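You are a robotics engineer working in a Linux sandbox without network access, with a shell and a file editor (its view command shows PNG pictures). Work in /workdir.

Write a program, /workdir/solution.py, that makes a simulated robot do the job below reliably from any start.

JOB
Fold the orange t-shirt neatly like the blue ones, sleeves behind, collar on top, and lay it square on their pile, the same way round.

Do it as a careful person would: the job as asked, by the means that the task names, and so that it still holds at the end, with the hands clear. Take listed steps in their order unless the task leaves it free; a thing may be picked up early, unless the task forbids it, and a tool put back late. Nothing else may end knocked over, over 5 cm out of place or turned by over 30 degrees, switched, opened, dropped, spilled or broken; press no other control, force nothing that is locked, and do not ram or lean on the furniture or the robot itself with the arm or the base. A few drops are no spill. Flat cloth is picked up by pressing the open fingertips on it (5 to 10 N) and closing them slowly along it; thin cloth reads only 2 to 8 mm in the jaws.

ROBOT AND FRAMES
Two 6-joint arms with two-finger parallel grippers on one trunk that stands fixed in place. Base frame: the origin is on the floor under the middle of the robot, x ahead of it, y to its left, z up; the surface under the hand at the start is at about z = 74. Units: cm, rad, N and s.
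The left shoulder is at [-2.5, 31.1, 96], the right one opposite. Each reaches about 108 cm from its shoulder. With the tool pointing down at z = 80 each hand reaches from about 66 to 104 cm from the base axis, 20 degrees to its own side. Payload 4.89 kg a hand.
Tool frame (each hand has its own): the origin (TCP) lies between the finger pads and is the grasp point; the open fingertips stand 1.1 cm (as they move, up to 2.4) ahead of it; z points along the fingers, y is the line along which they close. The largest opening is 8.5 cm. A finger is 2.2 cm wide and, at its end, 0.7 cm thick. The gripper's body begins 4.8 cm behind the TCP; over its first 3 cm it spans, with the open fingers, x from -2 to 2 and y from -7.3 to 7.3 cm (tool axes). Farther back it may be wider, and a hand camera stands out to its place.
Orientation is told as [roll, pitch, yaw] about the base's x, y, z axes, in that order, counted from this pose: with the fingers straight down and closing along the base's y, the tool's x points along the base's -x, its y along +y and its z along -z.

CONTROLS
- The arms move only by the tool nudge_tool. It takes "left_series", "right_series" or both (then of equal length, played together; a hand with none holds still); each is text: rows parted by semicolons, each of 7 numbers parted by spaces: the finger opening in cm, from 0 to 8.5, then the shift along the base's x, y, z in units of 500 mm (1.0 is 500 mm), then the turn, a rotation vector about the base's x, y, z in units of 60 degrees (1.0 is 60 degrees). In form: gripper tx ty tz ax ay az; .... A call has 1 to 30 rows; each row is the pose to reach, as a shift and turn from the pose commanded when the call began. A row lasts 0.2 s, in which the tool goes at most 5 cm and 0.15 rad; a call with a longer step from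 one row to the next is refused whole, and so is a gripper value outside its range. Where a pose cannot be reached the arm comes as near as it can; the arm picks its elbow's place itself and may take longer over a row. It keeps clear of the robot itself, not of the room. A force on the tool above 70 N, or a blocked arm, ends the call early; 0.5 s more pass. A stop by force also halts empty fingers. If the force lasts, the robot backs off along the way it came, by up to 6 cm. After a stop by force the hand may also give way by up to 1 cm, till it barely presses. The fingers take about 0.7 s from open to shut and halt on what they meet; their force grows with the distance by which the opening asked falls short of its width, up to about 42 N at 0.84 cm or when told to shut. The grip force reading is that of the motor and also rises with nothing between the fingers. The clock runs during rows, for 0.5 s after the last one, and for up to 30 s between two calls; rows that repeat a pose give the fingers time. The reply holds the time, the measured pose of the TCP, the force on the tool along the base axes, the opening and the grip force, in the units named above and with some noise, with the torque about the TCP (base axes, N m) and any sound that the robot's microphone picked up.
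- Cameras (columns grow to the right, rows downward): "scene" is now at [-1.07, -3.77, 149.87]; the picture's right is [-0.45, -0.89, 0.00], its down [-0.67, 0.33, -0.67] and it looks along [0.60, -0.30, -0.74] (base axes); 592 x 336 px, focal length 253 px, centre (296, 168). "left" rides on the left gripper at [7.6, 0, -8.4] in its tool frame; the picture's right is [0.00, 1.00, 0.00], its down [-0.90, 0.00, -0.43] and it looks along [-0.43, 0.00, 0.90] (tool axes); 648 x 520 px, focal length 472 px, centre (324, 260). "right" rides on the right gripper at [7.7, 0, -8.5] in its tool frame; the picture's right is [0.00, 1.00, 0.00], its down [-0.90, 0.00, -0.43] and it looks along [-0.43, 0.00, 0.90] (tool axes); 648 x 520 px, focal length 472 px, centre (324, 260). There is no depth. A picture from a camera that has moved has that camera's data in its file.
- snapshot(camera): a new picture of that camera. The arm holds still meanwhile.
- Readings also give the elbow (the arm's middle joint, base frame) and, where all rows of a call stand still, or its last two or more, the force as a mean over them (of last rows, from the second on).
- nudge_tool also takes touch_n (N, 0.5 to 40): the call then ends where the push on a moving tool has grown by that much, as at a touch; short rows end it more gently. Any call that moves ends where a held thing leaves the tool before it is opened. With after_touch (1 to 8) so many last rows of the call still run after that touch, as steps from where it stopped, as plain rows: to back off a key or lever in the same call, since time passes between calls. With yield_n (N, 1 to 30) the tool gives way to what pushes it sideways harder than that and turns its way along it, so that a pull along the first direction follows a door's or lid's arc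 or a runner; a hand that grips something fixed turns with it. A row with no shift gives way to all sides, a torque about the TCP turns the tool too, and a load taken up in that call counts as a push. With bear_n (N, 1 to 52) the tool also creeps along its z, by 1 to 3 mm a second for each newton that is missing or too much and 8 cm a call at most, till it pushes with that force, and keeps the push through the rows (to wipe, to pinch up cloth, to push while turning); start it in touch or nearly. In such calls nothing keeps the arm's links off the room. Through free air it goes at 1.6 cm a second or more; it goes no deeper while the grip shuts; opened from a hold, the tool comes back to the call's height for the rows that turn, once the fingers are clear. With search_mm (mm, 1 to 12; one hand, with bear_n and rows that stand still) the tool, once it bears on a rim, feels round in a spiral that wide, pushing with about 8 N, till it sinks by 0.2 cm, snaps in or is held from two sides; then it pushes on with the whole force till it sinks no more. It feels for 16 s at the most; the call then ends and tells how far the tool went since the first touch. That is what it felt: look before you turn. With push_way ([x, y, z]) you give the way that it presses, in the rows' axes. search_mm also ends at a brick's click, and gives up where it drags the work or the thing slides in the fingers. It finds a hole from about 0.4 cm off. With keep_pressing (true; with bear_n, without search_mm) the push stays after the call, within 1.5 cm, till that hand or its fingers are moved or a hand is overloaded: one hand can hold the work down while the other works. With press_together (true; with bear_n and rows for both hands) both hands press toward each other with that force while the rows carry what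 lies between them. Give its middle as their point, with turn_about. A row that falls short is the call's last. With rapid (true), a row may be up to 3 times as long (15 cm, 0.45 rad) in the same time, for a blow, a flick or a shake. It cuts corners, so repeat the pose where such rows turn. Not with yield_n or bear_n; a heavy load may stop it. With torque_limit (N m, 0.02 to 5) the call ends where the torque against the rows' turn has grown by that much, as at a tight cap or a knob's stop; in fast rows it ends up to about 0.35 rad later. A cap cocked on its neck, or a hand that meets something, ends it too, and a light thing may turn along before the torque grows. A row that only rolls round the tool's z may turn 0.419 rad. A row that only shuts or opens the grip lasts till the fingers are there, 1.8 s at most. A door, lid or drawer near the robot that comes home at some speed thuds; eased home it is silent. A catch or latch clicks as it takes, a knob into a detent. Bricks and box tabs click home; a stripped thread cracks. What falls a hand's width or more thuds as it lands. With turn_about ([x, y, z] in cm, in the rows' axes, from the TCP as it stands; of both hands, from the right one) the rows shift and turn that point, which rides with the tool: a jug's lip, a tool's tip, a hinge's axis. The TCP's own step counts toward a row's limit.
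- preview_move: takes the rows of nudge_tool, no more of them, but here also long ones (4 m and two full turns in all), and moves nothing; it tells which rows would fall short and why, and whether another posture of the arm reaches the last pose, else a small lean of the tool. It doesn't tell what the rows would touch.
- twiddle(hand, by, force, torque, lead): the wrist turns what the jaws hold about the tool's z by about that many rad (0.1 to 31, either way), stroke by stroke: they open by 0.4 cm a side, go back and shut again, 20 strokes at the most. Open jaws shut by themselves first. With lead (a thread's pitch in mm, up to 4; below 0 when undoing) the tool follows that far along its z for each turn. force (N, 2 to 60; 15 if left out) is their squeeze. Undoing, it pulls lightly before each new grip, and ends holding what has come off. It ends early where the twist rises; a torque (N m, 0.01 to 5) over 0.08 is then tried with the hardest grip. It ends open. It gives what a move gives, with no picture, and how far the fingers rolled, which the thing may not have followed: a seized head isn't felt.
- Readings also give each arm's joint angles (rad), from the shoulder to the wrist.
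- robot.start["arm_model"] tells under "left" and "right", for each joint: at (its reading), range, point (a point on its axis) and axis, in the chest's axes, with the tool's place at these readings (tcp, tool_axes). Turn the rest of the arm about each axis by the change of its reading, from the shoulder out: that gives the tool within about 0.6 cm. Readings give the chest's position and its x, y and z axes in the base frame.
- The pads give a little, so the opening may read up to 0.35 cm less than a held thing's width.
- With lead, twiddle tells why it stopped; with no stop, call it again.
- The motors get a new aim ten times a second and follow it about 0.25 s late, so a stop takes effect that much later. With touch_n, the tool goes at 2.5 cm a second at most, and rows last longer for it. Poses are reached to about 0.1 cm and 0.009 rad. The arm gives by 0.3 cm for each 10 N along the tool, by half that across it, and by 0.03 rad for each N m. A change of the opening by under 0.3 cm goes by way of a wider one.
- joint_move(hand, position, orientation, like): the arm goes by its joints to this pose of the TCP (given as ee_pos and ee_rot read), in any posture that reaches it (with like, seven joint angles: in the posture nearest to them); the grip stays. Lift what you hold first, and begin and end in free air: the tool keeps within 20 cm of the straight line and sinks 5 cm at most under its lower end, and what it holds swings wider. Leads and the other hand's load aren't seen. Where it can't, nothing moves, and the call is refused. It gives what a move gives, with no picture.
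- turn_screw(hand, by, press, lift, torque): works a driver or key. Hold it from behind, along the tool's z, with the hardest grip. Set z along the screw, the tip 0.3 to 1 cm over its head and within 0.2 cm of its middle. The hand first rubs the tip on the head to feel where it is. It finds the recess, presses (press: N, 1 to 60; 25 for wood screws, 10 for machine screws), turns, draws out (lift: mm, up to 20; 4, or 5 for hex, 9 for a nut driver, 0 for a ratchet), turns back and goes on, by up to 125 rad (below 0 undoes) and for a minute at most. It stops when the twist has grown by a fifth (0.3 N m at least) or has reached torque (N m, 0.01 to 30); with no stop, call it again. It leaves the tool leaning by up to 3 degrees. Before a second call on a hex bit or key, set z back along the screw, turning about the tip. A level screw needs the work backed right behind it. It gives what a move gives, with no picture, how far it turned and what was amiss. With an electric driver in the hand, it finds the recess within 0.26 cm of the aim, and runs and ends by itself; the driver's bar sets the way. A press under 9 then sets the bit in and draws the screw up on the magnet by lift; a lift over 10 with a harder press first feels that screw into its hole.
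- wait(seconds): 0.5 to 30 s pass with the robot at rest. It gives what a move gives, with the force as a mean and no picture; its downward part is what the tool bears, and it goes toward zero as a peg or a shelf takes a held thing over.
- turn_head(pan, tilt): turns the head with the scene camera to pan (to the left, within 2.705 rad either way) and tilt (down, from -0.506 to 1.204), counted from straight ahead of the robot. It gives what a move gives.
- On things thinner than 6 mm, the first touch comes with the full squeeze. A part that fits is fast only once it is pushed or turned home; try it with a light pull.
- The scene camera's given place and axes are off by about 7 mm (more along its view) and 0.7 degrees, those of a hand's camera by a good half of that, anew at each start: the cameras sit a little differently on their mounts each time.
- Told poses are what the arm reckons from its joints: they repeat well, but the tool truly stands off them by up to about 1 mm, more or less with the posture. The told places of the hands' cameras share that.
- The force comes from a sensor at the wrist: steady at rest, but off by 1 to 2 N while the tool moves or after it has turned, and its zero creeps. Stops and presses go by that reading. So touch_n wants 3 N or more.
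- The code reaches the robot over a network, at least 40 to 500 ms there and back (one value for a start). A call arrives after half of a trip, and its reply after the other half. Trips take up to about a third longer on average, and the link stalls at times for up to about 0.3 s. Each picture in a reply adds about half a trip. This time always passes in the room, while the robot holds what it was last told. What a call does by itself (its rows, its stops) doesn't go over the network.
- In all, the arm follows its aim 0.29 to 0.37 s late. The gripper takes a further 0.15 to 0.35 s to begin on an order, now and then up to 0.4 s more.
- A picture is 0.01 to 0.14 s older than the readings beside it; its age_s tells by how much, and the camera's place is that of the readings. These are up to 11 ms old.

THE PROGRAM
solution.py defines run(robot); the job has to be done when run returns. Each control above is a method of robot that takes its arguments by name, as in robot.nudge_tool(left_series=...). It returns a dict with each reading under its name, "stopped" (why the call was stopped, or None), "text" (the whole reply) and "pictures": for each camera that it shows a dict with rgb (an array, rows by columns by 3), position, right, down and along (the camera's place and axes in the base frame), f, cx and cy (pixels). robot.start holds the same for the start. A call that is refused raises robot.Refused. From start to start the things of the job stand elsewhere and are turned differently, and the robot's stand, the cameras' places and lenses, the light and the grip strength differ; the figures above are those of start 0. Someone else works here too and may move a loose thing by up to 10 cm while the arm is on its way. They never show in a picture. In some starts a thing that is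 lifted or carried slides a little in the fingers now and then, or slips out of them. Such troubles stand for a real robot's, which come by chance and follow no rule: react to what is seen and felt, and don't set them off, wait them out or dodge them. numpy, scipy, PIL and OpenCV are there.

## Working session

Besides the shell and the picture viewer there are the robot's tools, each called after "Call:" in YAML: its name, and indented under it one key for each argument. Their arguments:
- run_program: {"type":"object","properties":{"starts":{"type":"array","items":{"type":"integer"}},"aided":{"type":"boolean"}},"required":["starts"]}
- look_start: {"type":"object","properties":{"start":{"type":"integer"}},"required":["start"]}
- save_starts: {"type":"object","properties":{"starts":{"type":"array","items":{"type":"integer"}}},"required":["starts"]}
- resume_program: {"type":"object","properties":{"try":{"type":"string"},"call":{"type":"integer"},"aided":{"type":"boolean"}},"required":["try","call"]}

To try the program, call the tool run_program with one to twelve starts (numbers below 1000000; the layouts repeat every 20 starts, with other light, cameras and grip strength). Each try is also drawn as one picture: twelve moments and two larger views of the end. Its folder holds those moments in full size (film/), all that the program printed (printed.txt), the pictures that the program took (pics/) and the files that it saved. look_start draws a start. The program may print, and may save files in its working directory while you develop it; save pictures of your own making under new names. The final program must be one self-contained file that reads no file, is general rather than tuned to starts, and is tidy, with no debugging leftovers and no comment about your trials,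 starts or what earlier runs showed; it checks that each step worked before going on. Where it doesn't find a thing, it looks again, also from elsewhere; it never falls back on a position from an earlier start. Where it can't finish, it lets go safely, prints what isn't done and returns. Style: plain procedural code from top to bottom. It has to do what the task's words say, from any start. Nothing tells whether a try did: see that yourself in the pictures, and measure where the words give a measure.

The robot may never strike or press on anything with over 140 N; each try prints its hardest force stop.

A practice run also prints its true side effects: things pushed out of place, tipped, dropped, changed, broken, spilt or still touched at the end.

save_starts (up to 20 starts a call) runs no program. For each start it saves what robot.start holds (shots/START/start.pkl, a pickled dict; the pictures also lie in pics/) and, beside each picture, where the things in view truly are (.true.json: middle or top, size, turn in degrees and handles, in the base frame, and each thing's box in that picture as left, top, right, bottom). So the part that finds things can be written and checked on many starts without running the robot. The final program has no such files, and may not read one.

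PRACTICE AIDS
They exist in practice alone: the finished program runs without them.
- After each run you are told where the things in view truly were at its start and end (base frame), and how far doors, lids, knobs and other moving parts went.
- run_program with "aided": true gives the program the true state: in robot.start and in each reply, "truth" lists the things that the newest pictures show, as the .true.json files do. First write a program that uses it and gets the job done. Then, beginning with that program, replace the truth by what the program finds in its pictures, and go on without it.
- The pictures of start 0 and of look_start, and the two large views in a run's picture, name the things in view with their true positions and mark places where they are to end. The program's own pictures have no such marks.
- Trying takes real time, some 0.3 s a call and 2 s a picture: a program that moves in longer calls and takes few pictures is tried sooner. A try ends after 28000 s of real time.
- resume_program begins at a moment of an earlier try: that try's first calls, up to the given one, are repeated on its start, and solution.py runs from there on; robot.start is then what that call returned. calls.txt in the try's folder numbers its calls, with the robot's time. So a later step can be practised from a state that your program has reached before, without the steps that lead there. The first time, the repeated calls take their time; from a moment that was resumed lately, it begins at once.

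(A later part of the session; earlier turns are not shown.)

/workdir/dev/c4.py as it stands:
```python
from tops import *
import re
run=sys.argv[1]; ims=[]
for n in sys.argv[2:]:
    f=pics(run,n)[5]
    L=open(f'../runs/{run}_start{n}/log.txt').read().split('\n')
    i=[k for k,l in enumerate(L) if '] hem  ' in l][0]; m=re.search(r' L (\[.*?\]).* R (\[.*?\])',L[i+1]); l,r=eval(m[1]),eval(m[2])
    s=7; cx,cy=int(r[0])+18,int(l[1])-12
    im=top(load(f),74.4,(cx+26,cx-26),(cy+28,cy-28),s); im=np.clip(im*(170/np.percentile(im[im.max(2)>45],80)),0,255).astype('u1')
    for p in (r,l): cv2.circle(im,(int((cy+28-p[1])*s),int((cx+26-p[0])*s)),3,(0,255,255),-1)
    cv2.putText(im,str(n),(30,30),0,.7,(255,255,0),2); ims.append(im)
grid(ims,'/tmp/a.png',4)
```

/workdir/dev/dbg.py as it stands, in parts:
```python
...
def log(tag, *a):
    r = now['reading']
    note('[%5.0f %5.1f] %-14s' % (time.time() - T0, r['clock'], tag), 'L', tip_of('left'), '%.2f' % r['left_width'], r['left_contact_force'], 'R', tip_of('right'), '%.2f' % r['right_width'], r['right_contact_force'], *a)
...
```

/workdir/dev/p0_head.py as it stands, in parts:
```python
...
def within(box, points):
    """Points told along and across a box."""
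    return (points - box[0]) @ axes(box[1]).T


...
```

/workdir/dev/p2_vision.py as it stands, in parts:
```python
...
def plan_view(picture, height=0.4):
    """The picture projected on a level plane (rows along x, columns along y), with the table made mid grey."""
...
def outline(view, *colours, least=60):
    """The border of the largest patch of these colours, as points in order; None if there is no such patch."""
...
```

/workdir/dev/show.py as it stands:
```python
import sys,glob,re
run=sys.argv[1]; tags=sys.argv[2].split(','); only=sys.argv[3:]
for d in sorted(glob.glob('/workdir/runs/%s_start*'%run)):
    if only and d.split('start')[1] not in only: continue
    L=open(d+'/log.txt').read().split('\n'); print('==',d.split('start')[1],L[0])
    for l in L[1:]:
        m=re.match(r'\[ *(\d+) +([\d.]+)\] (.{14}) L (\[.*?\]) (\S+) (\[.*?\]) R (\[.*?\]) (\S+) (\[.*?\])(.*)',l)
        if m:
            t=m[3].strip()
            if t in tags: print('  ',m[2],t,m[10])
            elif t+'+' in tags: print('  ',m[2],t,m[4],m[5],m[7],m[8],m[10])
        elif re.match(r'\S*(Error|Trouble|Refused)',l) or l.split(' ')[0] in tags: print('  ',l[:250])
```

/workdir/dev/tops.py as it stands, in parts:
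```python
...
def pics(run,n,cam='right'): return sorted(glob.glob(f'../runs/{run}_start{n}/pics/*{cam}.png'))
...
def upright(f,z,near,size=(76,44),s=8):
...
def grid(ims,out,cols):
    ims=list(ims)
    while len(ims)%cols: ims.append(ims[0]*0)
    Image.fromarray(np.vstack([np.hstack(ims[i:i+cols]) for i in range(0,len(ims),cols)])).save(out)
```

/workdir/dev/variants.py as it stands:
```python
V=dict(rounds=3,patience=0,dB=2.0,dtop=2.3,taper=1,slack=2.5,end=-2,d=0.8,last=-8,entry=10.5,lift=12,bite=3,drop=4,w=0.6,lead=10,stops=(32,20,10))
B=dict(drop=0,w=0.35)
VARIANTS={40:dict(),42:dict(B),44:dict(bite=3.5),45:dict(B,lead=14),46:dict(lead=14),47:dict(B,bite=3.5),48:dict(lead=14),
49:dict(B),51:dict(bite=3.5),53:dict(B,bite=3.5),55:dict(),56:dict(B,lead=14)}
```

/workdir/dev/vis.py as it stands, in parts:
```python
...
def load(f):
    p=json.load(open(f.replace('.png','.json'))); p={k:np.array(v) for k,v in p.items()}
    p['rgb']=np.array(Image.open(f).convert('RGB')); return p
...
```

Call:
run_program:
  starts: [40,42,44,45,46,47,48,49,51,53,55,56]
  aided: true

```text
start 40: the program ran to its end; ended at 202 s after 78 calls; force stops 0; side effects: none; picture: runs/020_start40/film.png
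truly, at the start (base frame, cm): orange t-shirt middle [54.3, -30.1, 78.4], its own corners (two of the hem, then the upper outer ends) [[44.9, -29.7, 74.4], [55.6, -28.4, 74.2], [44.6, -41.8, 75.2], [48.3, -23.3, 74.1]], the middle of its top edge [64.9, -34.8, 74.4], 12% lying open; green rag middle [67.7, 2.6, 76.1], its own corners [[68.2, 8.7, 74.2], [59.5, 5.1, 74.2], [75.1, 4.7, 76.4], [77.9, 3.9, 74.1]], 24% lying open
truly, at the end (base frame, cm): orange t-shirt middle [49.4, -89.0, 79.2], its own corners (two of the hem, then the upper outer ends) [[60.5, -78.5, 78.6], [64.3, -92.1, 78.9], [57.5, -87.9, 78.5], [57.5, -94.8, 79.3]], the middle of its top edge [67.3, -86.4, 78.1], 27% lying open; rusty roadside barrier middle [65.5, 31.3, 75.2], turned -86.0 degrees; folded blue t-shirt middle [51.8, -89.7, 76.9], turned -82.0 degrees

start 42: the program ran to its end; ended at 215 s after 82 calls; force stops 0; side effects: none; picture: runs/020_start42/film.png
truly, at the start (base frame, cm): orange t-shirt middle [59.8, -34.7, 78.4], its own corners (two of the hem, then the upper outer ends) [[50.4, -35.8, 74.5], [60.9, -32.8, 74.2], [52.1, -47.8, 75.2], [52.8, -28.9, 74.1]], the middle of its top edge [71.0, -37.7, 74.4], 12% lying open; green rag middle [72.7, 2.6, 76.1], its own corners [[73.2, 8.7, 74.2], [64.5, 5.1, 74.2], [80.1, 4.7, 76.4], [82.9, 3.9, 74.1]], 24% lying open; folded blue t-shirt middle [58.2, -85.6, 76.9], turned -94.0 degrees; folded blue t-shirt middle [59.8, -85.8, 74.9], turned -96.0 degrees
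truly, at the end (base frame, cm): orange t-shirt middle [54.2, -85.1, 79.2], its own corners (two of the hem, then the upper outer ends) [[65.7, -85.9, 78.7], [66.2, -91.4, 78.6], [59.7, -78.6, 79.0], [62.1, -91.2, 79.2]], the middle of its top edge [74.3, -86.6, 78.1], 28% lying open; folded blue t-shirt middle [57.3, -85.9, 76.9], turned -95.0 degrees

start 44: the program ran to its end; ended at 200 s after 73 calls; force stops 0; side effects: none; picture: runs/020_start44/film.png
truly, at the start (base frame, cm): orange t-shirt middle [47.0, -30.1, 78.4], its own corners (two of the hem, then the upper outer ends) [[37.7, -31.8, 74.4], [47.9, -28.1, 74.2], [40.1, -43.7, 75.2], [39.6, -24.8, 74.1]], the middle of its top edge [58.3, -32.3, 74.4], 12% lying open; green rag middle [57.7, 7.6, 76.1], its own corners [[58.1, 13.7, 74.2], [49.5, 10.1, 74.2], [65.1, 9.7, 76.4], [67.9, 8.9, 74.1]], 24% lying open
truly, at the end (base frame, cm): orange t-shirt middle [39.2, -79.5, 79.2], its own corners (two of the hem, then the upper outer ends) [[48.6, -72.6, 78.6], [52.6, -79.9, 78.9], [47.3, -74.6, 79.1], [48.0, -83.5, 79.5]], the middle of its top edge [57.3, -73.6, 78.1], 28% lying open; rusty roadside barrier middle [55.5, 36.3, 75.2], turned -86.0 degrees; green rag middle [57.7, 7.6, 76.1], its own corners [[58.1, 13.7, 74.2], [49.5, 10.1, 74.2], [65.1, 9.7, 76.4], [67.9, 8.9, 74.1]], 24% lying open; folded blue t-shirt middle [42.3, -79.4, 76.9], turned -74.0 degrees

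start 45: the program ran to its end; ended at 91 s after 30 calls; force stops 0; side effects: work tee is still touched; picture: runs/020_start45/film.png
truly, at the start (base frame, cm): orange t-shirt middle [54.7, -27.7, 78.4], its own corners (two of the hem, then the upper outer ends) [[45.3, -27.3, 74.4], [56.0, -26.0, 74.2], [45.0, -39.4, 75.2], [48.7, -20.9, 74.1]], the middle of its top edge [65.3, -32.4, 74.4], 12% lying open; folded blue t-shirt middle [53.6, -69.4, 76.9], turned -100.0 degrees; folded blue t-shirt middle [55.1, -69.2, 74.9], turned -102.0 degrees; green rag middle [67.7, 12.6, 76.1], its own corners [[68.1, 18.7, 74.2], [59.5, 15.1, 74.2], [75.1, 14.7, 76.4], [77.9, 13.9, 74.1]], 24% lying open
truly, at the end (base frame, cm): orange t-shirt middle [75.3, -20.7, 77.7], its own corners (two of the hem, then the upper outer ends) [[42.5, -16.3, 74.2], [54.3, -39.6, 74.2], [86.6, -40.3, 76.2], [93.5, -4.1, 76.4]], the middle of its top edge [85.8, -13.7, 88.7], 54% lying open; green rag middle [67.7, 12.6, 76.1], its own corners [[68.1, 18.7, 74.2], [59.5, 15.1, 74.2], [75.1, 14.7, 76.4], [77.9, 13.9, 74.1]], 24% lying open

start 46: the program ran to its end; ended at 218 s after 83 calls; force stops 0; side effects: none; picture: runs/020_start46/film.png
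truly, at the start (base frame, cm): orange t-shirt middle [57.8, -27.4, 78.4], its own corners (two of the hem, then the upper outer ends) [[48.5, -25.7, 74.4], [59.3, -25.8, 74.2], [46.6, -37.7, 75.2], [52.8, -19.8, 74.1]], the middle of its top edge [67.6, -33.4, 74.4], 12% lying open; green rag middle [72.7, 7.6, 76.1], its own corners [[73.1, 13.7, 74.2], [64.5, 10.1, 74.2], [80.1, 9.7, 76.4], [82.9, 8.9, 74.1]], 24% lying open
truly, at the end (base frame, cm): orange t-shirt middle [56.7, -80.6, 79.2], its own corners (two of the hem, then the upper outer ends) [[67.8, -81.1, 78.5], [68.5, -87.6, 78.1], [65.3, -77.7, 79.6], [63.1, -88.9, 79.5]], the middle of its top edge [76.0, -84.3, 78.1], 27% lying open; folded blue t-shirt middle [59.2, -81.5, 76.9], turned -101.0 degrees

start 47: the program ran to its end; ended at 215 s after 78 calls; force stops 0; side effects: none; picture: runs/020_start47/film.png
truly, at the start (base frame, cm): orange t-shirt middle [60.4, -31.0, 78.4], its own corners (two of the hem, then the upper outer ends) [[51.1, -32.7, 74.4], [61.2, -29.0, 74.2], [53.6, -44.6, 75.2], [53.0, -25.7, 74.1]], the middle of its top edge [71.7, -33.2, 74.4], 12% lying open; green rag middle [67.7, 7.6, 76.1], its own corners [[68.1, 13.7, 74.2], [59.5, 10.1, 74.2], [75.1, 9.7, 76.4], [77.9, 8.9, 74.1]], 24% lying open; folded blue t-shirt middle [52.7, -82.2, 76.9], turned -99.0 degrees
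truly, at the end (base frame, cm): orange t-shirt middle [49.0, -80.0, 79.1], its own corners (two of the hem, then the upper outer ends) [[61.6, -80.1, 78.7], [60.5, -87.6, 78.7], [55.9, -81.8, 79.2], [55.9, -87.3, 79.2]], the middle of its top edge [68.0, -81.7, 78.1], 29% lying open; folded blue t-shirt middle [51.5, -81.6, 76.9], turned -102.0 degrees; rusty roadside barrier middle [65.5, 36.3, 75.2], turned -86.0 degrees

start 48: the program ran to its end; ended at 203 s after 78 calls; force stops 0; side effects: none; picture: runs/020_start48/film.png
truly, at the start (base frame, cm): orange t-shirt middle [48.2, -32.2, 78.4], its own corners (two of the hem, then the upper outer ends) [[38.8, -33.2, 74.4], [49.2, -30.3, 74.2], [40.3, -45.2, 75.2], [41.2, -26.3, 74.1]], the middle of its top edge [59.3, -35.3, 74.4], 12% lying open; green rag middle [57.7, 7.6, 76.1], its own corners [[58.1, 13.7, 74.2], [49.5, 10.1, 74.2], [65.1, 9.7, 76.4], [67.9, 8.9, 74.1]], 24% lying open; folded blue t-shirt middle [41.5, -84.5, 76.9], turned -95.0 degrees
truly, at the end (base frame, cm): orange t-shirt middle [38.5, -84.4, 79.3], its own corners (two of the hem, then the upper outer ends) [[49.5, -85.5, 78.4], [48.9, -89.5, 78.6], [47.5, -83.8, 79.2], [44.5, -94.5, 80.0]], the middle of its top edge [59.0, -82.7, 78.1], 26% lying open; rusty roadside barrier middle [55.5, 36.3, 75.2], turned -86.0 degrees; green rag middle [57.7, 7.6, 76.1], its own corners [[58.1, 13.7, 74.2], [49.5, 10.1, 74.2], [65.1, 9.7, 76.4], [67.9, 8.9, 74.1]], 24% lying open; folded blue t-shirt middle [40.9, -84.6, 76.9], turned -95.0 degrees

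start 49: the program ran to its end; ended at 220 s after 78 calls; force stops 0; side effects: none; picture: runs/020_start49/film.png
truly, at the start (base frame, cm): orange t-shirt middle [56.2, -40.0, 78.4], its own corners (two of the hem, then the upper outer ends) [[47.0, -38.2, 74.4], [57.8, -38.4, 74.2], [45.0, -50.2, 75.2], [51.3, -32.3, 74.1]], the middle of its top edge [66.0, -46.1, 74.4], 12% lying open; green rag middle [67.7, -7.4, 76.1], its own corners [[68.2, -1.3, 74.2], [59.5, -4.9, 74.2], [75.2, -5.3, 76.4], [77.9, -6.1, 74.1]], 24% lying open; rusty roadside barrier middle [65.5, 21.3, 75.2], turned -86.0 degrees
truly, at the end (base frame, cm): orange t-shirt middle [50.3, -97.4, 79.1], its own corners (two of the hem, then the upper outer ends) [[63.0, -97.1, 78.7], [61.8, -106.6, 78.7], [56.8, -92.3, 79.2], [57.2, -105.1, 79.1]], the middle of its top edge [68.7, -102.6, 78.1], 29% lying open; rusty roadside barrier middle [65.5, 21.3, 75.2], turned -86.0 degrees; folded blue t-shirt middle [51.9, -98.9, 76.9], turned -105.0 degrees

start 51: the program ran to its end; ended at 203 s after 78 calls; force stops 0; side effects: none; picture: runs/020_start51/film.png
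truly, at the start (base frame, cm): orange t-shirt middle [53.6, -43.1, 78.4], its own corners (two of the hem, then the upper outer ends) [[44.1, -43.5, 74.4], [54.7, -41.2, 74.2], [45.0, -55.6, 75.2], [47.0, -36.8, 74.1]], the middle of its top edge [64.5, -46.8, 74.4], 12% lying open; green rag middle [62.7, -2.4, 76.1], its own corners [[63.2, 3.7, 74.2], [54.5, 0.1, 74.2], [70.2, -0.3, 76.4], [72.9, -1.1, 74.1]], 24% lying open; rusty roadside barrier middle [60.5, 26.3, 75.2], turned -86.0 degrees
truly, at the end (base frame, cm): orange t-shirt middle [44.5, -88.9, 79.2], its own corners (two of the hem, then the upper outer ends) [[57.1, -86.8, 78.6], [56.6, -92.6, 78.9], [52.4, -89.2, 78.5], [52.0, -91.8, 79.3]], the middle of its top edge [63.3, -85.2, 78.1], 29% lying open; rusty roadside barrier middle [60.5, 26.3, 75.2], turned -86.0 degrees; folded blue t-shirt middle [47.0, -89.8, 76.9], turned -85.0 degrees

start 53: the program ran to its end; ended at 219 s after 78 calls; force stops 0; side effects: none; picture: runs/020_start53/film.png
truly, at the start (base frame, cm): orange t-shirt middle [61.6, -23.8, 78.4], its own corners (two of the hem, then the upper outer ends) [[52.6, -20.9, 74.4], [63.3, -22.5, 74.2], [49.2, -32.5, 75.2], [57.6, -15.6, 74.1]], the middle of its top edge [70.6, -31.1, 74.4], 12% lying open; green rag middle [77.7, 7.6, 76.1], its own corners [[78.2, 13.6, 74.2], [69.5, 10.1, 74.2], [85.2, 9.7, 76.4], [87.9, 8.8, 74.1]], 24% lying open; folded blue t-shirt middle [61.2, -76.5, 76.9], turned -93.0 degrees; folded blue t-shirt middle [62.9, -76.6, 74.9], turned -96.0 degrees
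truly, at the end (base frame, cm): orange t-shirt middle [58.0, -74.0, 79.1], its own corners (two of the hem, then the upper outer ends) [[70.8, -70.8, 78.7], [70.1, -76.1, 79.2], [65.6, -70.4, 79.0], [64.9, -76.9, 79.2]], the middle of its top edge [76.0, -76.3, 78.1], 29% lying open; folded blue t-shirt middle [60.6, -75.5, 76.9], turned -94.0 degrees

start 55: the program ran to its end; ended at 217 s after 83 calls; force stops 0; side effects: none; picture: runs/020_start55/film.png
truly, at the start (base frame, cm): orange t-shirt middle [58.3, -43.0, 78.4], its own corners (two of the hem, then the upper outer ends) [[48.9, -41.9, 74.4], [59.7, -41.3, 74.2], [47.8, -54.0, 75.2], [52.7, -35.8, 74.1]], the middle of its top edge [68.5, -48.4, 74.4], 12% lying open; green rag middle [72.7, -2.4, 76.1], its own corners [[73.2, 3.7, 74.2], [64.5, 0.1, 74.2], [80.2, -0.3, 76.4], [82.9, -1.1, 74.1]], 24% lying open
truly, at the end (base frame, cm): orange t-shirt middle [55.0, -88.3, 79.2], its own corners (two of the hem, then the upper outer ends) [[66.7, -88.5, 78.9], [66.6, -93.8, 78.8], [60.3, -82.3, 79.0], [62.9, -94.4, 80.2]], the middle of its top edge [74.3, -89.4, 78.1], 28% lying open; folded blue t-shirt middle [57.6, -89.9, 76.9], turned -94.0 degrees

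start 56: the program ran to its end; ended at 226 s after 78 calls; force stops 0; side effects: none; picture: runs/020_start56/film.png
truly, at the start (base frame, cm): orange t-shirt middle [47.7, -31.2, 78.4], its own corners (two of the hem, then the upper outer ends) [[38.2, -31.6, 74.4], [48.8, -29.3, 74.2], [39.1, -43.7, 75.2], [41.1, -24.9, 74.1]], the middle of its top edge [58.6, -34.9, 74.4], 12% lying open; green rag middle [62.7, 7.6, 76.1], its own corners [[63.1, 13.7, 74.2], [54.5, 10.1, 74.2], [70.1, 9.7, 76.4], [72.9, 8.9, 74.1]], 24% lying open; folded blue t-shirt middle [46.3, -84.4, 76.9], turned -96.0 degrees; folded blue t-shirt middle [47.9, -84.7, 74.9], turned -99.0 degrees
truly, at the end (base frame, cm): orange t-shirt middle [44.6, -83.0, 79.3], its own corners (two of the hem, then the upper outer ends) [[59.4, -82.4, 78.4], [56.1, -87.0, 79.1], [50.3, -85.8, 78.5], [49.3, -92.0, 80.3]], the middle of its top edge [63.1, -83.6, 78.1], 27% lying open; rusty roadside barrier middle [60.5, 36.3, 75.2], turned -86.0 degrees; green rag middle [62.7, 7.7, 76.0], its own corners [[63.1, 13.9, 74.1], [54.5, 10.1, 74.2], [71.8, 8.6, 76.1], [73.0, 9.7, 74.1]], 25% lying open; folded blue t-shirt middle [45.4, -84.4, 76.9], turned -98.0 degrees
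```

```bash
cd /workdir/dev; python3 show.py 020 hem,measures,faults,watch,end,trouble | sed -E 's/watch  \[[^]]*\] [-0-9.]* ([-0-9.]*) .*/watch \1/' | awk '/^==/{printf "\n%s\n",$0;next}{$1=($1=="faults"?"F":"");printf "%s |",$0}'; python3 show.py 020 tried+ | awk '/^==/{printf "\n%s",$2} /tried/{printf " %s %s;",$6,$10}'
```

```text
== 40 40 {}
 hem -33.0 7.8 40.8 | measures 2.2 -2.2 1.4 -0.4 17.4 | measures -0.7 -1.2 1.1 -0.1 17.8 | watch 0.0 | watch 3.2 | watch 4.8 | measures 0.3 -1.2 0.5 -0.4 17.1 | end [-1.0, 1.2] 6.0 37.0 26.2 3.8 | measures 0.1 -1.2 0.5 -0.4 17.1 | end [-1.1, 1.0] 5.9 36.7 26.3 3.6 |F ['it is not square on the pile'] |
== 42 42 {'drop': 0, 'w': 0.35}
 hem -36.0 2.8 38.8 | measures 0.4 -2.6 2.0 -2.0 16.8 |F ['its width is off', 'something sticks out'] | measures 1.1 -1.8 0.9 -1.2 17.8 | watch -2.4 | watch -1.3 | watch 2.8 | measures 2.0 -1.6 0.6 -1.3 17.5 | end [-0.9, 0.5] 3.7 38.1 25.6 3.2 | measures 1.7 -1.6 0.6 -1.1 17.4 | end [-0.9, 0.4] 3.3 37.8 25.7 3.0 |F ['it is not square on the pile'] |
== 44 44 {'bite': 3.5}
 hem -32.8 8.6 41.4 | measures 1.1 -1.8 1.5 -0.6 17.1 | measures -0.7 -0.6 1.3 -0.4 18.1 | watch -0.1 | watch 1.2 | watch 3.9 | measures 0.5 -0.5 0.5 -0.7 17.9 | end [-1.1, 0.7] 4.5 37.3 27.1 2.8 |F ['it is not square on the pile'] |
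== 45 45 {'drop': 0, 'w': 0.35, 'lead': 14}
 hem -31.4 1.4 32.8 | the hem does not lie open | trouble |
== 46 46 {'lead': 14}
 hem -32.4 7.0 39.4 | measures 0.9 -3.0 1.5 -0.8 17.0 |F ['its width is off'] | measures 0.6 -2.2 0.7 -0.3 18.5 | watch -2.0 | watch -1.1 | watch 3.0 | measures 2.0 -1.9 0.7 -0.5 17.7 | end [-0.7, 0.5] 4.1 38.7 25.7 3.1 | measures 2.0 -1.8 0.7 -0.4 17.8 | end [-1.0, 0.4] 3.5 38.8 25.8 3.2 | measures 1.8 -1.8 0.7 -0.4 17.7 | end [-0.7, 0.4] 3.4 38.5 25.8 2.8 |F ['it is not square on the pile'] |
== 47 47 {'drop': 0, 'w': 0.35, 'bite': 3.5}
 hem -37.0 3.8 40.8 | measures 0.9 -0.6 2.0 1.1 17.3 |F ['something sticks out'] | measures -0.3 0.9 0.8 1.6 17.7 | watch -2.1 | watch 0.6 | watch 2.8 | measures 0.2 1.2 0.4 1.3 17.5 | end [-0.9, 0.8] 3.6 36.8 28.6 2.5 | measures 0.0 1.2 0.4 1.4 17.6 | end [-0.8, 0.8] 2.0 36.6 28.5 2.0 |
== 48 48 {'lead': 14}
 hem -33.8 4.8 38.6 | measures 0.5 -4.2 3.0 -0.2 14.5 |F ['its width is off', 'something sticks out', 'its front is not smooth and clear'] | measures 0.4 -3.6 0.7 0.7 16.4 |F ['its width is off'] | watch -1.2 | watch -0.8 | watch 2.3 | measures 2.3 -3.0 0.5 1.0 16.4 | end [-0.2, 0.5] 3.1 39.0 24.6 3.1 | measures 2.2 -3.0 0.4 1.1 16.4 | end [-0.2, 0.5] 2.8 38.9 24.6 2.9 |F ['its width is off', 'it is not square on the pile'] |
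== 49 49 {'drop': 0, 'w': 0.35}
 hem -34.0 6.0 40.0 | measures 1.7 -1.7 1.7 -1.0 17.4 | measures -0.3 -0.5 0.8 -0.5 18.0 | watch -2.2 | watch -3.4 | watch 2.1 | measures 0.6 0.4 0.7 -1.0 17.9 | end [-0.5, 0.6] 1.8 37.4 27.5 1.7 | measures 0.5 0.3 0.6 -1.0 17.9 | end [-0.8, 0.6] 2.3 37.3 27.5 2.1 |
== 51 51 {'bite': 3.5}
 hem -33.6 7.0 40.6 | measures 1.9 0.7 2.1 0.8 17.4 |F ['something sticks out'] | measures -0.6 1.7 1.2 1.5 17.3 | watch -1.6 | watch 0.4 | watch 4.3 | measures 0.6 1.3 0.7 1.1 17.6 | end [-1.2, 1.0] 5.4 37.2 28.7 3.3 | measures 0.4 1.1 0.6 1.2 17.6 | end [-1.1, 0.9] 4.3 36.9 28.6 2.8 |F ['it is not square on the pile'] |
== 53 53 {'drop': 0, 'w': 0.35, 'bite': 3.5}
 hem -38.0 5.8 43.8 | measures 1.6 -0.9 1.7 -1.9 17.3 | measures -1.3 0.6 0.7 -1.8 17.7 | watch -3.6 | watch -1.8 | watch 1.5 | measures -1.0 1.1 0.4 -2.0 17.7 | end [-0.4, 0.5] 2.5 36.2 29.1 1.8 | measures -1.2 1.2 0.4 -1.9 17.8 | end [-0.6, 0.6] 1.9 36.0 29.2 1.8 |
== 55 55 {}
 hem -33.0 6.8 39.8 | measures 1.2 -1.9 1.8 -1.7 17.1 | measures 0.5 -1.4 1.2 -0.6 18.3 | watch -1.4 | watch -1.4 | watch 4.1 | measures 1.8 -1.3 0.6 -0.8 17.7 | end [-1.1, 1.1] 5.8 38.7 26.5 3.8 | measures 1.5 -1.3 0.6 -0.6 17.8 | end [-1.2, 1.0] 5.7 38.4 26.5 3.6 | measures 1.4 -1.3 0.5 -0.7 17.6 | end [-1.2, 0.9] 5.9 38.3 26.5 3.7 |F ['it is not square on the pile'] |
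== 56 56 {'drop': 0, 'w': 0.35, 'lead': 14}
 hem -35.2 5.8 41.0 | measures 2.3 -1.2 2.1 1.4 17.6 |F ['something sticks out'] | measures -0.1 -1.0 0.6 1.8 17.4 | watch -5.1 | watch -2.3 | watch 4.5 | measures 0.7 -0.5 0.8 1.3 17.1 | end [0.2, 0.9] 2.1 37.0 26.8 1.9 | measures 0.5 -0.5 0.8 1.4 17.1 | end [0.2, 0.7] 1.8 36.8 26.8 1.5 |
40 0.51 0.33;
42 0.00 0.31; 0.20 0.31;
44 0.25 0.35;
45 0.25 0.40;
46 0.27 0.27;
47 0.35 0.43;
48 0.19 0.29;
49 0.36 0.40;
51 0.30 0.42;
53 0.37 0.48;
55 0.20 0.27;
56 0.59 0.31;
```

```bash
cd /workdir/dev; cat > c2.py <<'E'
from tops import *
run=sys.argv[1]; N=sys.argv[2:]
s=5 if len(N)<9 else 4
a=[upright(pics(run,n)[6],1.0,52,(76,38),s) for n in N]
b=[upright(pics(run,n)[7],1.8,55,(48,38),s) for n in N]
c=[upright(pics(run,n)[-1],5.4,5,(48,38),s) for n in N]
Image.fromarray(np.vstack([np.hstack(r) for r in (a,b,c)])).save('/tmp/a.png')
E
python3 c4.py 020 40 44 46 48 51 55 42 45 47 49 53 56; python3 -c "
from PIL import Image
im=Image.open('/tmp/a.png'); im.resize((im.width*3//4,im.height*3//4)).save('/tmp/b.png')"; python3 c2.py 020 40 44 46 48 51 55 42 47 49 53 56; python3 show.py 020 steering,watch,pile 40 55 49 | cut -c1-100;  grep -h ^truth ../runs/020_start40/log.txt | cut -c1-900
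```

```text
== 40 40 {}
   142.3 pile  [52.8, -89.8] 9.3 35.6 27.5
   155.4 pile  [50.3, -82.5] 30.2 35.6 27.5
   steering [-20.0, -6.4, 59.0] -0.0
   173.3 watch  [60.3, -70.5] 44.3 0.0 [33.7, 24.7] -2.5
   steering [-14.2, -6.3, 34.4] -0.0
   177.3 watch  [53.1, -83.0] 37.1 3.2 [33.7, 24.7] -0.8
   steering [0.6, -25.4, 20.5] 0.1
   180.7 watch  [49.0, -92.3] 38.0 4.8 [33.7, 24.7] -1.4
   steering [-9.0, -40.0, 10.6] 2.5
   189.0 pile  [50.3, -82.5] 29.9 35.6 27.5
   201.1 pile  [52.0, -89.5] 7.1 35.6 27.5
== 49 49 {'drop': 0, 'w': 0.35}
   153.8 pile  [53.0, -99.4] -12.9 35.9 27.2
   169.8 pile  [50.4, -83.1] 28.2 35.9 27.2
   steering [-19.1, -17.6, 50.0] 0.0
   186.9 watch  [60.9, -73.6] 51.6 -2.2 [34.2, 25.2] -2.3
   steering [-19.6, -13.2, 33.2] 0.0
   191.0 watch  [54.5, -84.3] 40.5 -3.4 [34.2, 25.2] -1.5
   steering [-29.2, 7.0, 21.0] -0.1
   194.5 watch  [47.1, -91.6] 28.8 2.1 [34.2, 25.2] -1.9
   steering [15.9, -26.9, 10.7] 0.4
   204.1 pile  [50.7, -82.8] 28.6 35.9 27.2
   219.6 pile  [52.1, -98.0] -12.2 35.9 27.2
== 55 55 {}
   147.6 pile  [57.4, -89.4] -5.2 35.9 27.9
   162.2 pile  [50.3, -78.2] 25.3 35.9 27.9
   steering [-25.9, -11.6, 50.9] -0.0
   178.4 watch  [61.9, -69.2] 46.4 -1.4 [35.1, 24.9] -2.3
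   steering [-21.6, -8.9, 33.9] -0.0
   182.0 watch  [54.2, -79.3] 35.6 -1.4 [35.1, 24.9] -1.5
   steering [-21.5, -0.7, 21.2] -0.1
   186.0 watch  [46.8, -87.0] 27.5 4.1 [35.1, 24.9] -2.1
   steering [16.9, -40.0, 11.3] 1.6
   194.1 pile  [50.2, -78.1] 24.8 35.9 27.9
   206.6 pile  [53.9, -88.6] -5.7 35.9 27.9
   216.7 pile  [57.2, -89.3] -5.4 35.9 27.9
truth [{'name': 'orange t-shirt', 'centre': [49.4, -89.0, 79.2], 'corners': [[32.7, -79.5, 79.2], [35.8, -104.5, 80.2], [67.8, -97.4, 78.7], [64.0, -74.2, 80.5]], 'top_z': 81.8, 'own_corners': [[60.5, -78.5, 78.6], [64.3, -92.1, 78.9], [57.5, -87.9, 78.5], [57.5, -94.8, 79.3]], 'lies_open': 0.27, 'neck': [67.3, -86.4, 78.1]}, {'name': 'rusty roadside barrier', 'centre': [65.5, 31.3, 75.2], 'size': [14.4, 3.6, 2.4], 'yaw': -86.0, 'tilt': 0, 'foot_top_z': [74.0, 76.4]}, {'name': 'folded blue t-shirt', 'centre': [51.8, -89.7, 76.9], 'size': [28.6, 37.2, 2.0], 'yaw': -82.0, 'tilt': 0, 'foot_top_z': [76.0, 77.9]}]Traceback (most recent call last):
  File "/workdir/dev/c4.py", line 7, in <module>
    i=[k for k,l in enumerate(L) if '] hem  ' in l][0]; m=re.search(r' L (\[.*?\]).* R (\[.*?\])',L[i+1]); l,r=eval(m[1]),eval(m[2])
                                                                                                                    ~^^^
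TypeError: 'NoneType' object is not subscriptable
```

View /tmp/a.png

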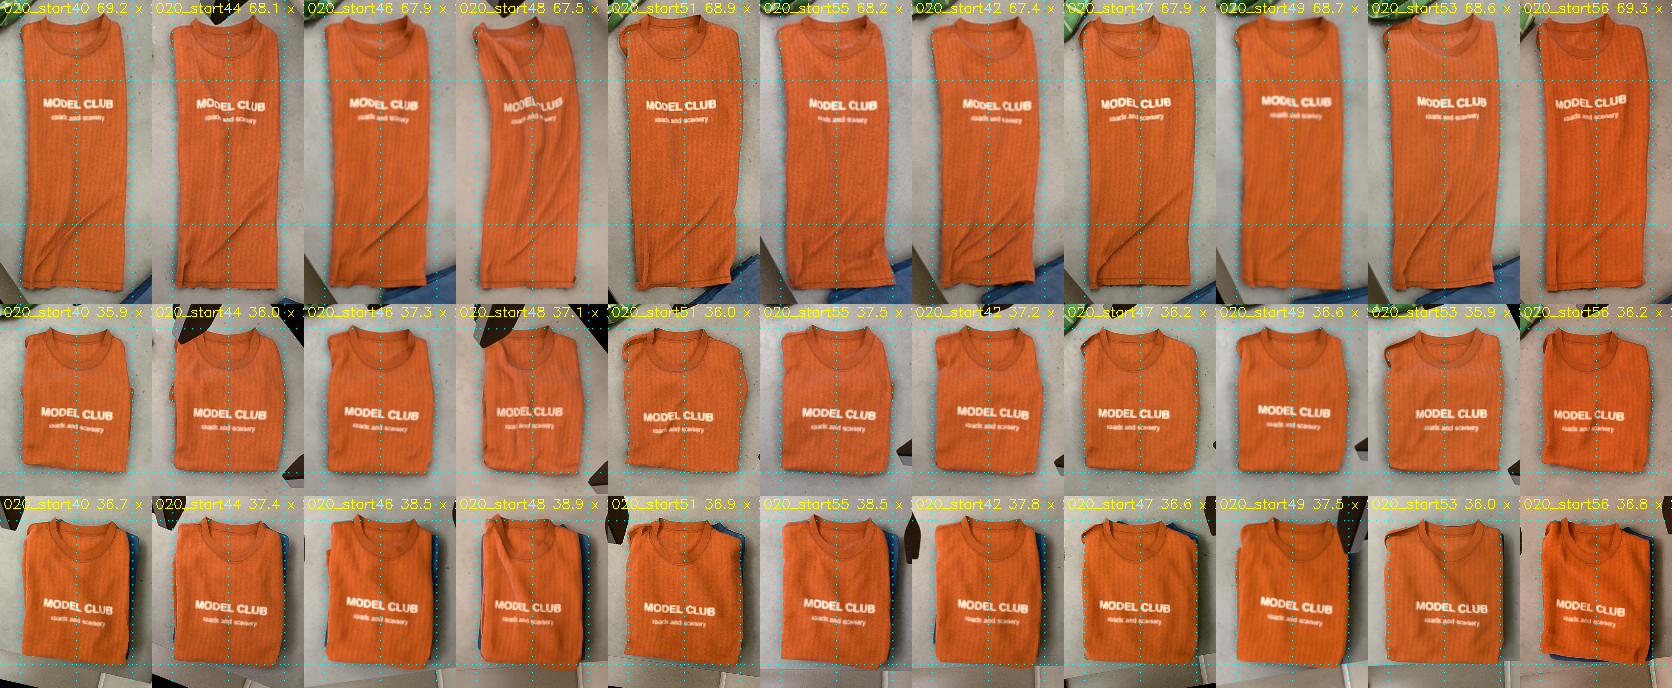

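View /tmp/b.png

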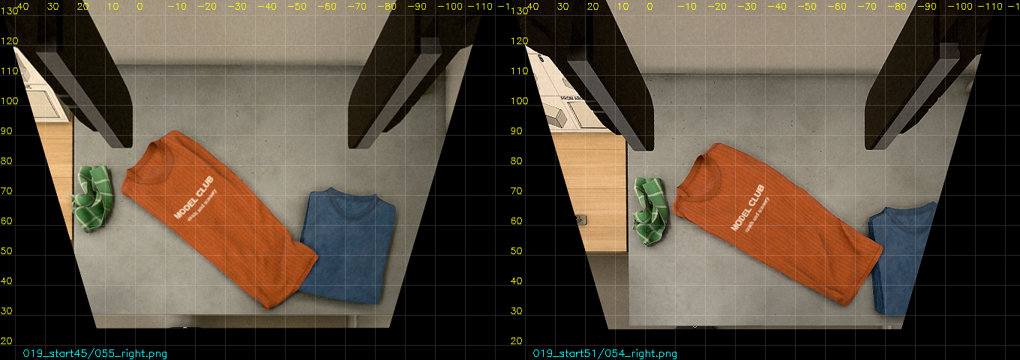

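```bash
cd /workdir/dev; sed -i "s/m=re.search(r' L (\\\\\[.\*?\\\\\]).\* R (\\\\\[.\*?\\\\\])',L\[i+1\])/m=re.search(r' L (\\\\[.*?\\\\]).* R (\\\\[.*?\\\\])',L[i+1] if 'pinch' in L[i+1] else L[i])/" c4.py; python3 c4.py 020 40 44 46 48 51 55 42 45 47 49 53 56; python3 -c "
from PIL import Image
im=Image.open('/tmp/a.png'); im.resize((im.width*3//4,im.height*3//4)).save('/tmp/b.png')"; for r in 019 020; do python3 show.py $r span,strip,package | sed 's/{.*}//; s/\[[^]]*\]//' | awk '/^==/{printf "\n%s",$2;next}{$1="";printf "%s |",$0}' | grep span; done; grep -h "span" ../runs/020_start4[48]/log.txt ../runs/020_start51/log.txt
```

```text
40 span 4.0 | strip 54.5 67.9 25.0 | package 57.0 36.0 26.6 |
41 span 3.7 | strip 49.2 66.2 25.7 | package 48.9 36.8 29.0 |
43 span -0.7 | strip 48.9 67.8 26.7 | package 54.4 36.4 28.7 |
45 span 2.9 | strip 47.7 68.7 26.1 | package 51.7 36.1 28.9 | the right hand fell short |
47 span 3.3 | strip 48.2 67.7 26.0 | package 52.9 36.1 28.5 |
51 span 2.6 | strip 57.7 69.0 26.7 | package 61.8 36.0 29.9 |
52 span 2.6 | strip 55.3 66.4 26.8 | package 59.6 38.5 29.6 |
56 span 3.8 | strip 48.8 68.4 24.3 | package 57.2 37.4 27.2 | the right hand holds no cloth |
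40 span 4.0 | strip 55.3 69.2 24.3 | package 61.2 35.9 26.3 |
42 span 4.0 | strip 58.7 67.4 23.7 | package 64.2 37.2 25.4 |
44 span 4.0 | strip 50.7 68.1 24.8 | package 52.4 36.0 26.9 |
46 span 4.0 | strip 56.3 67.9 23.6 | package 58.8 37.3 25.4 |
47 span 3.9 | strip 49.8 67.9 25.8 | package 51.5 36.2 28.3 |
48 span 4.0 | strip 47.1 67.5 22.4 | package 51.6 37.1 24.0 |
49 span 3.9 | strip 63.5 68.7 24.5 | package 63.8 36.6 26.7 |
51 span 3.4 | strip 56.6 68.9 27.1 | package 59.6 36.0 29.1 |
53 span 4.0 | strip 63.0 68.6 26.1 | package 63.2 35.9 28.6 |
55 span 4.0 | strip 60.5 68.2 24.9 | package 61.5 37.5 26.5 |
56 span 3.4 | strip 49.7 69.3 25.0 | package 55.2 36.2 26.3 |
[ 1497 104.0] span           L [73.8, 6.0, 126.0] 0.25 [-2.3, -0.9, 0.1] R [34.7, -43.8, 125.7] 0.45 [1.4, 1.8, -0.7] 4.0
[ 1392  98.2] span           L [73.7, 6.3, 126.0] 0.19 [-1.2, -0.6, -0.6] R [34.7, -43.5, 125.7] 0.32 [1.0, 0.8, -0.2] 4.0
[ 1520 101.0] span           L [62.3, -9.0, 126.0] 0.34 [-2.1, -3.0, -0.7] R [30.8, -63.2, 125.7] 0.34 [0.7, 2.9, 0.2] 3.4
```

View /tmp/b.png

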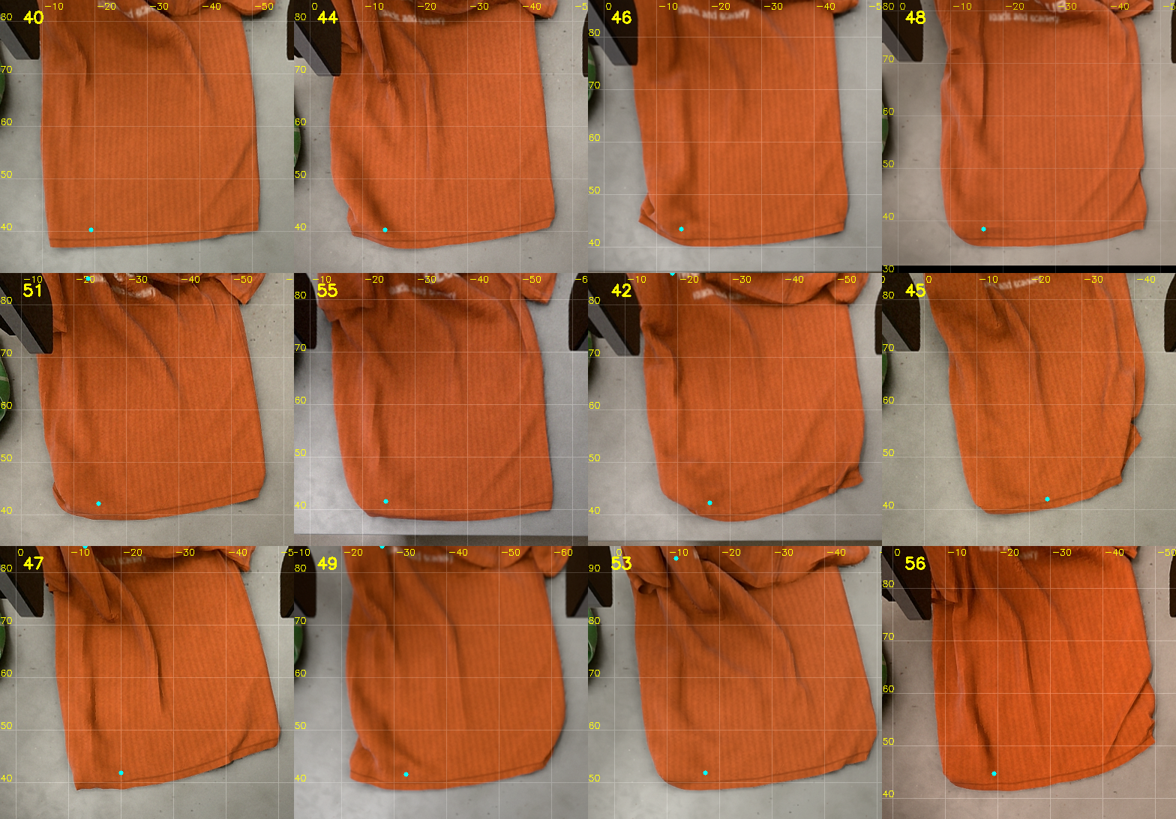

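```bash
cd /workdir/dev; cat > ev.py <<'E'
from tops import *
import re
exec(''.join(open(f).read() for f in ('variants.py','p0_head.py','p1_motion.py','p2_vision.py','p3_steps.py','p4_pile.py')))
run=sys.argv[1]
for d in sorted(glob.glob(f'../runs/{run}_start*')):
    n=d.split('start')[1]; t=[l for l in open(d+'/log.txt') if l.startswith('truth')]
    if not t: continue
    T=eval(t[-1][6:]); o=[x for x in T if 'orange' in x['name']][0]; b=max([x for x in T if 'blue' in x['name']],key=lambda x:x['centre'][2])
    P=(np.array(b['centre'][:2]),b['yaw']+90); half=np.array(b['size'][1::-1])/2
    l=within(P,outline(plan_view(load(pics(run,n)[-1]),5.2),'orange')); c=within(P,np.array(o['corners'])[:,:2])
    e=np.r_[l.max(0)-half,-l.min(0)-half]; e2=np.r_[c.max(0)-half,-c.min(0)-half]
    print(n,'far,left,near,right',e.round(1),'| true corners',e2.round(1),'neck',within(P,np.array(o['neck'][:2])).round(1),'top',o['top_z'],b['size'])
E
python3 ev.py 020
```

```text
40 far,left,near,right [-1.1  1.2 -0.1 -1.2] | true corners [-3.8 -0.6 -0.7 -1.9] neck [15.8  1.1] top 81.8 [28.6, 37.2, 2.0]
42 far,left,near,right [-1.7  0.1  1.8 -0.8] | true corners [-3.   0.5  0.8 -2.6] neck [17.   0.8] top 81.9 [28.6, 37.2, 2.0]
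44 far,left,near,right [-2.1  1.3  1.4 -0.6] | true corners [-4.   0.   0.3 -2.2] neck [16.   1.4] top 81.6 [28.6, 37.2, 2.0]
46 far,left,near,right [-0.5 -0.1  1.2 -0.6] | true corners [-2.8 -0.9  0.7 -2.8] neck [17.   0.5] top 81.9 [28.6, 37.2, 2.0]
47 far,left,near,right [-1.6  1.8  0.5 -0.2] | true corners [-5.5  1.7 -0.2 -1.5] neck [16.2  3.3] top 81.6 [28.6, 37.2, 2.0]
48 far,left,near,right [-0.2 -1.4  1.8 -1.6] | true corners [-2.1 -1.6 -0.3 -2.7] neck [17.9  3.5] top 82.5 [28.6, 37.2, 2.0]
49 far,left,near,right [-0.7  2.   0.4 -1.1] | true corners [-3.   0.2 -0.5 -2.5] neck [17.2  0.8] top 81.2 [28.6, 37.2, 2.0]
51 far,left,near,right [-1.   1.8 -0.  -0.1] | true corners [-5.6  1.8 -1.1 -0.9] neck [16.6  3.2] top 81.6 [28.6, 37.2, 2.0]
53 far,left,near,right [-1.3  2.9  0.4 -0.5] | true corners [-4.   1.1 -0.6 -1.5] neck [15.4  0.3] top 81.6 [28.6, 37.2, 2.0]
55 far,left,near,right [-1.2  1.9  1.5 -1.4] | true corners [-1.2  1.   0.2 -2.5] neck [16.6  1.7] top 81.6 [28.6, 37.2, 2.0]
56 far,left,near,right [ 0.8  0.5 -1.2 -1.3] | true corners [-2.2  0.8 -0.9 -2.1] neck [17.4  3.3] top 82.0 [28.6, 37.2, 2.0]
```

```bash
cd /workdir/dev; python3 - <<'E'
from tops import *
ims=[]
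for n in (47,51,53,56,44,49):
    im=np.array(Image.open(pics('020',n)[-1]).convert('RGB'))[60:480,110:540]
    ims.append(cv2.resize(np.clip(im*(210/np.percentile(im[...,0],85)),0,255).astype('u1'),None,fx=1.15,fy=1.15,interpolation=cv2.INTER_CUBIC))
grid(ims,'/tmp/a.png',3)
im=Image.open('../runs/020_start47/film.png'); print(im.size); w,h=im.size; im.crop((0,int(h*0.58),w,h)).save('/tmp/b.png')
E
```

```text
(1280, 1000)
```

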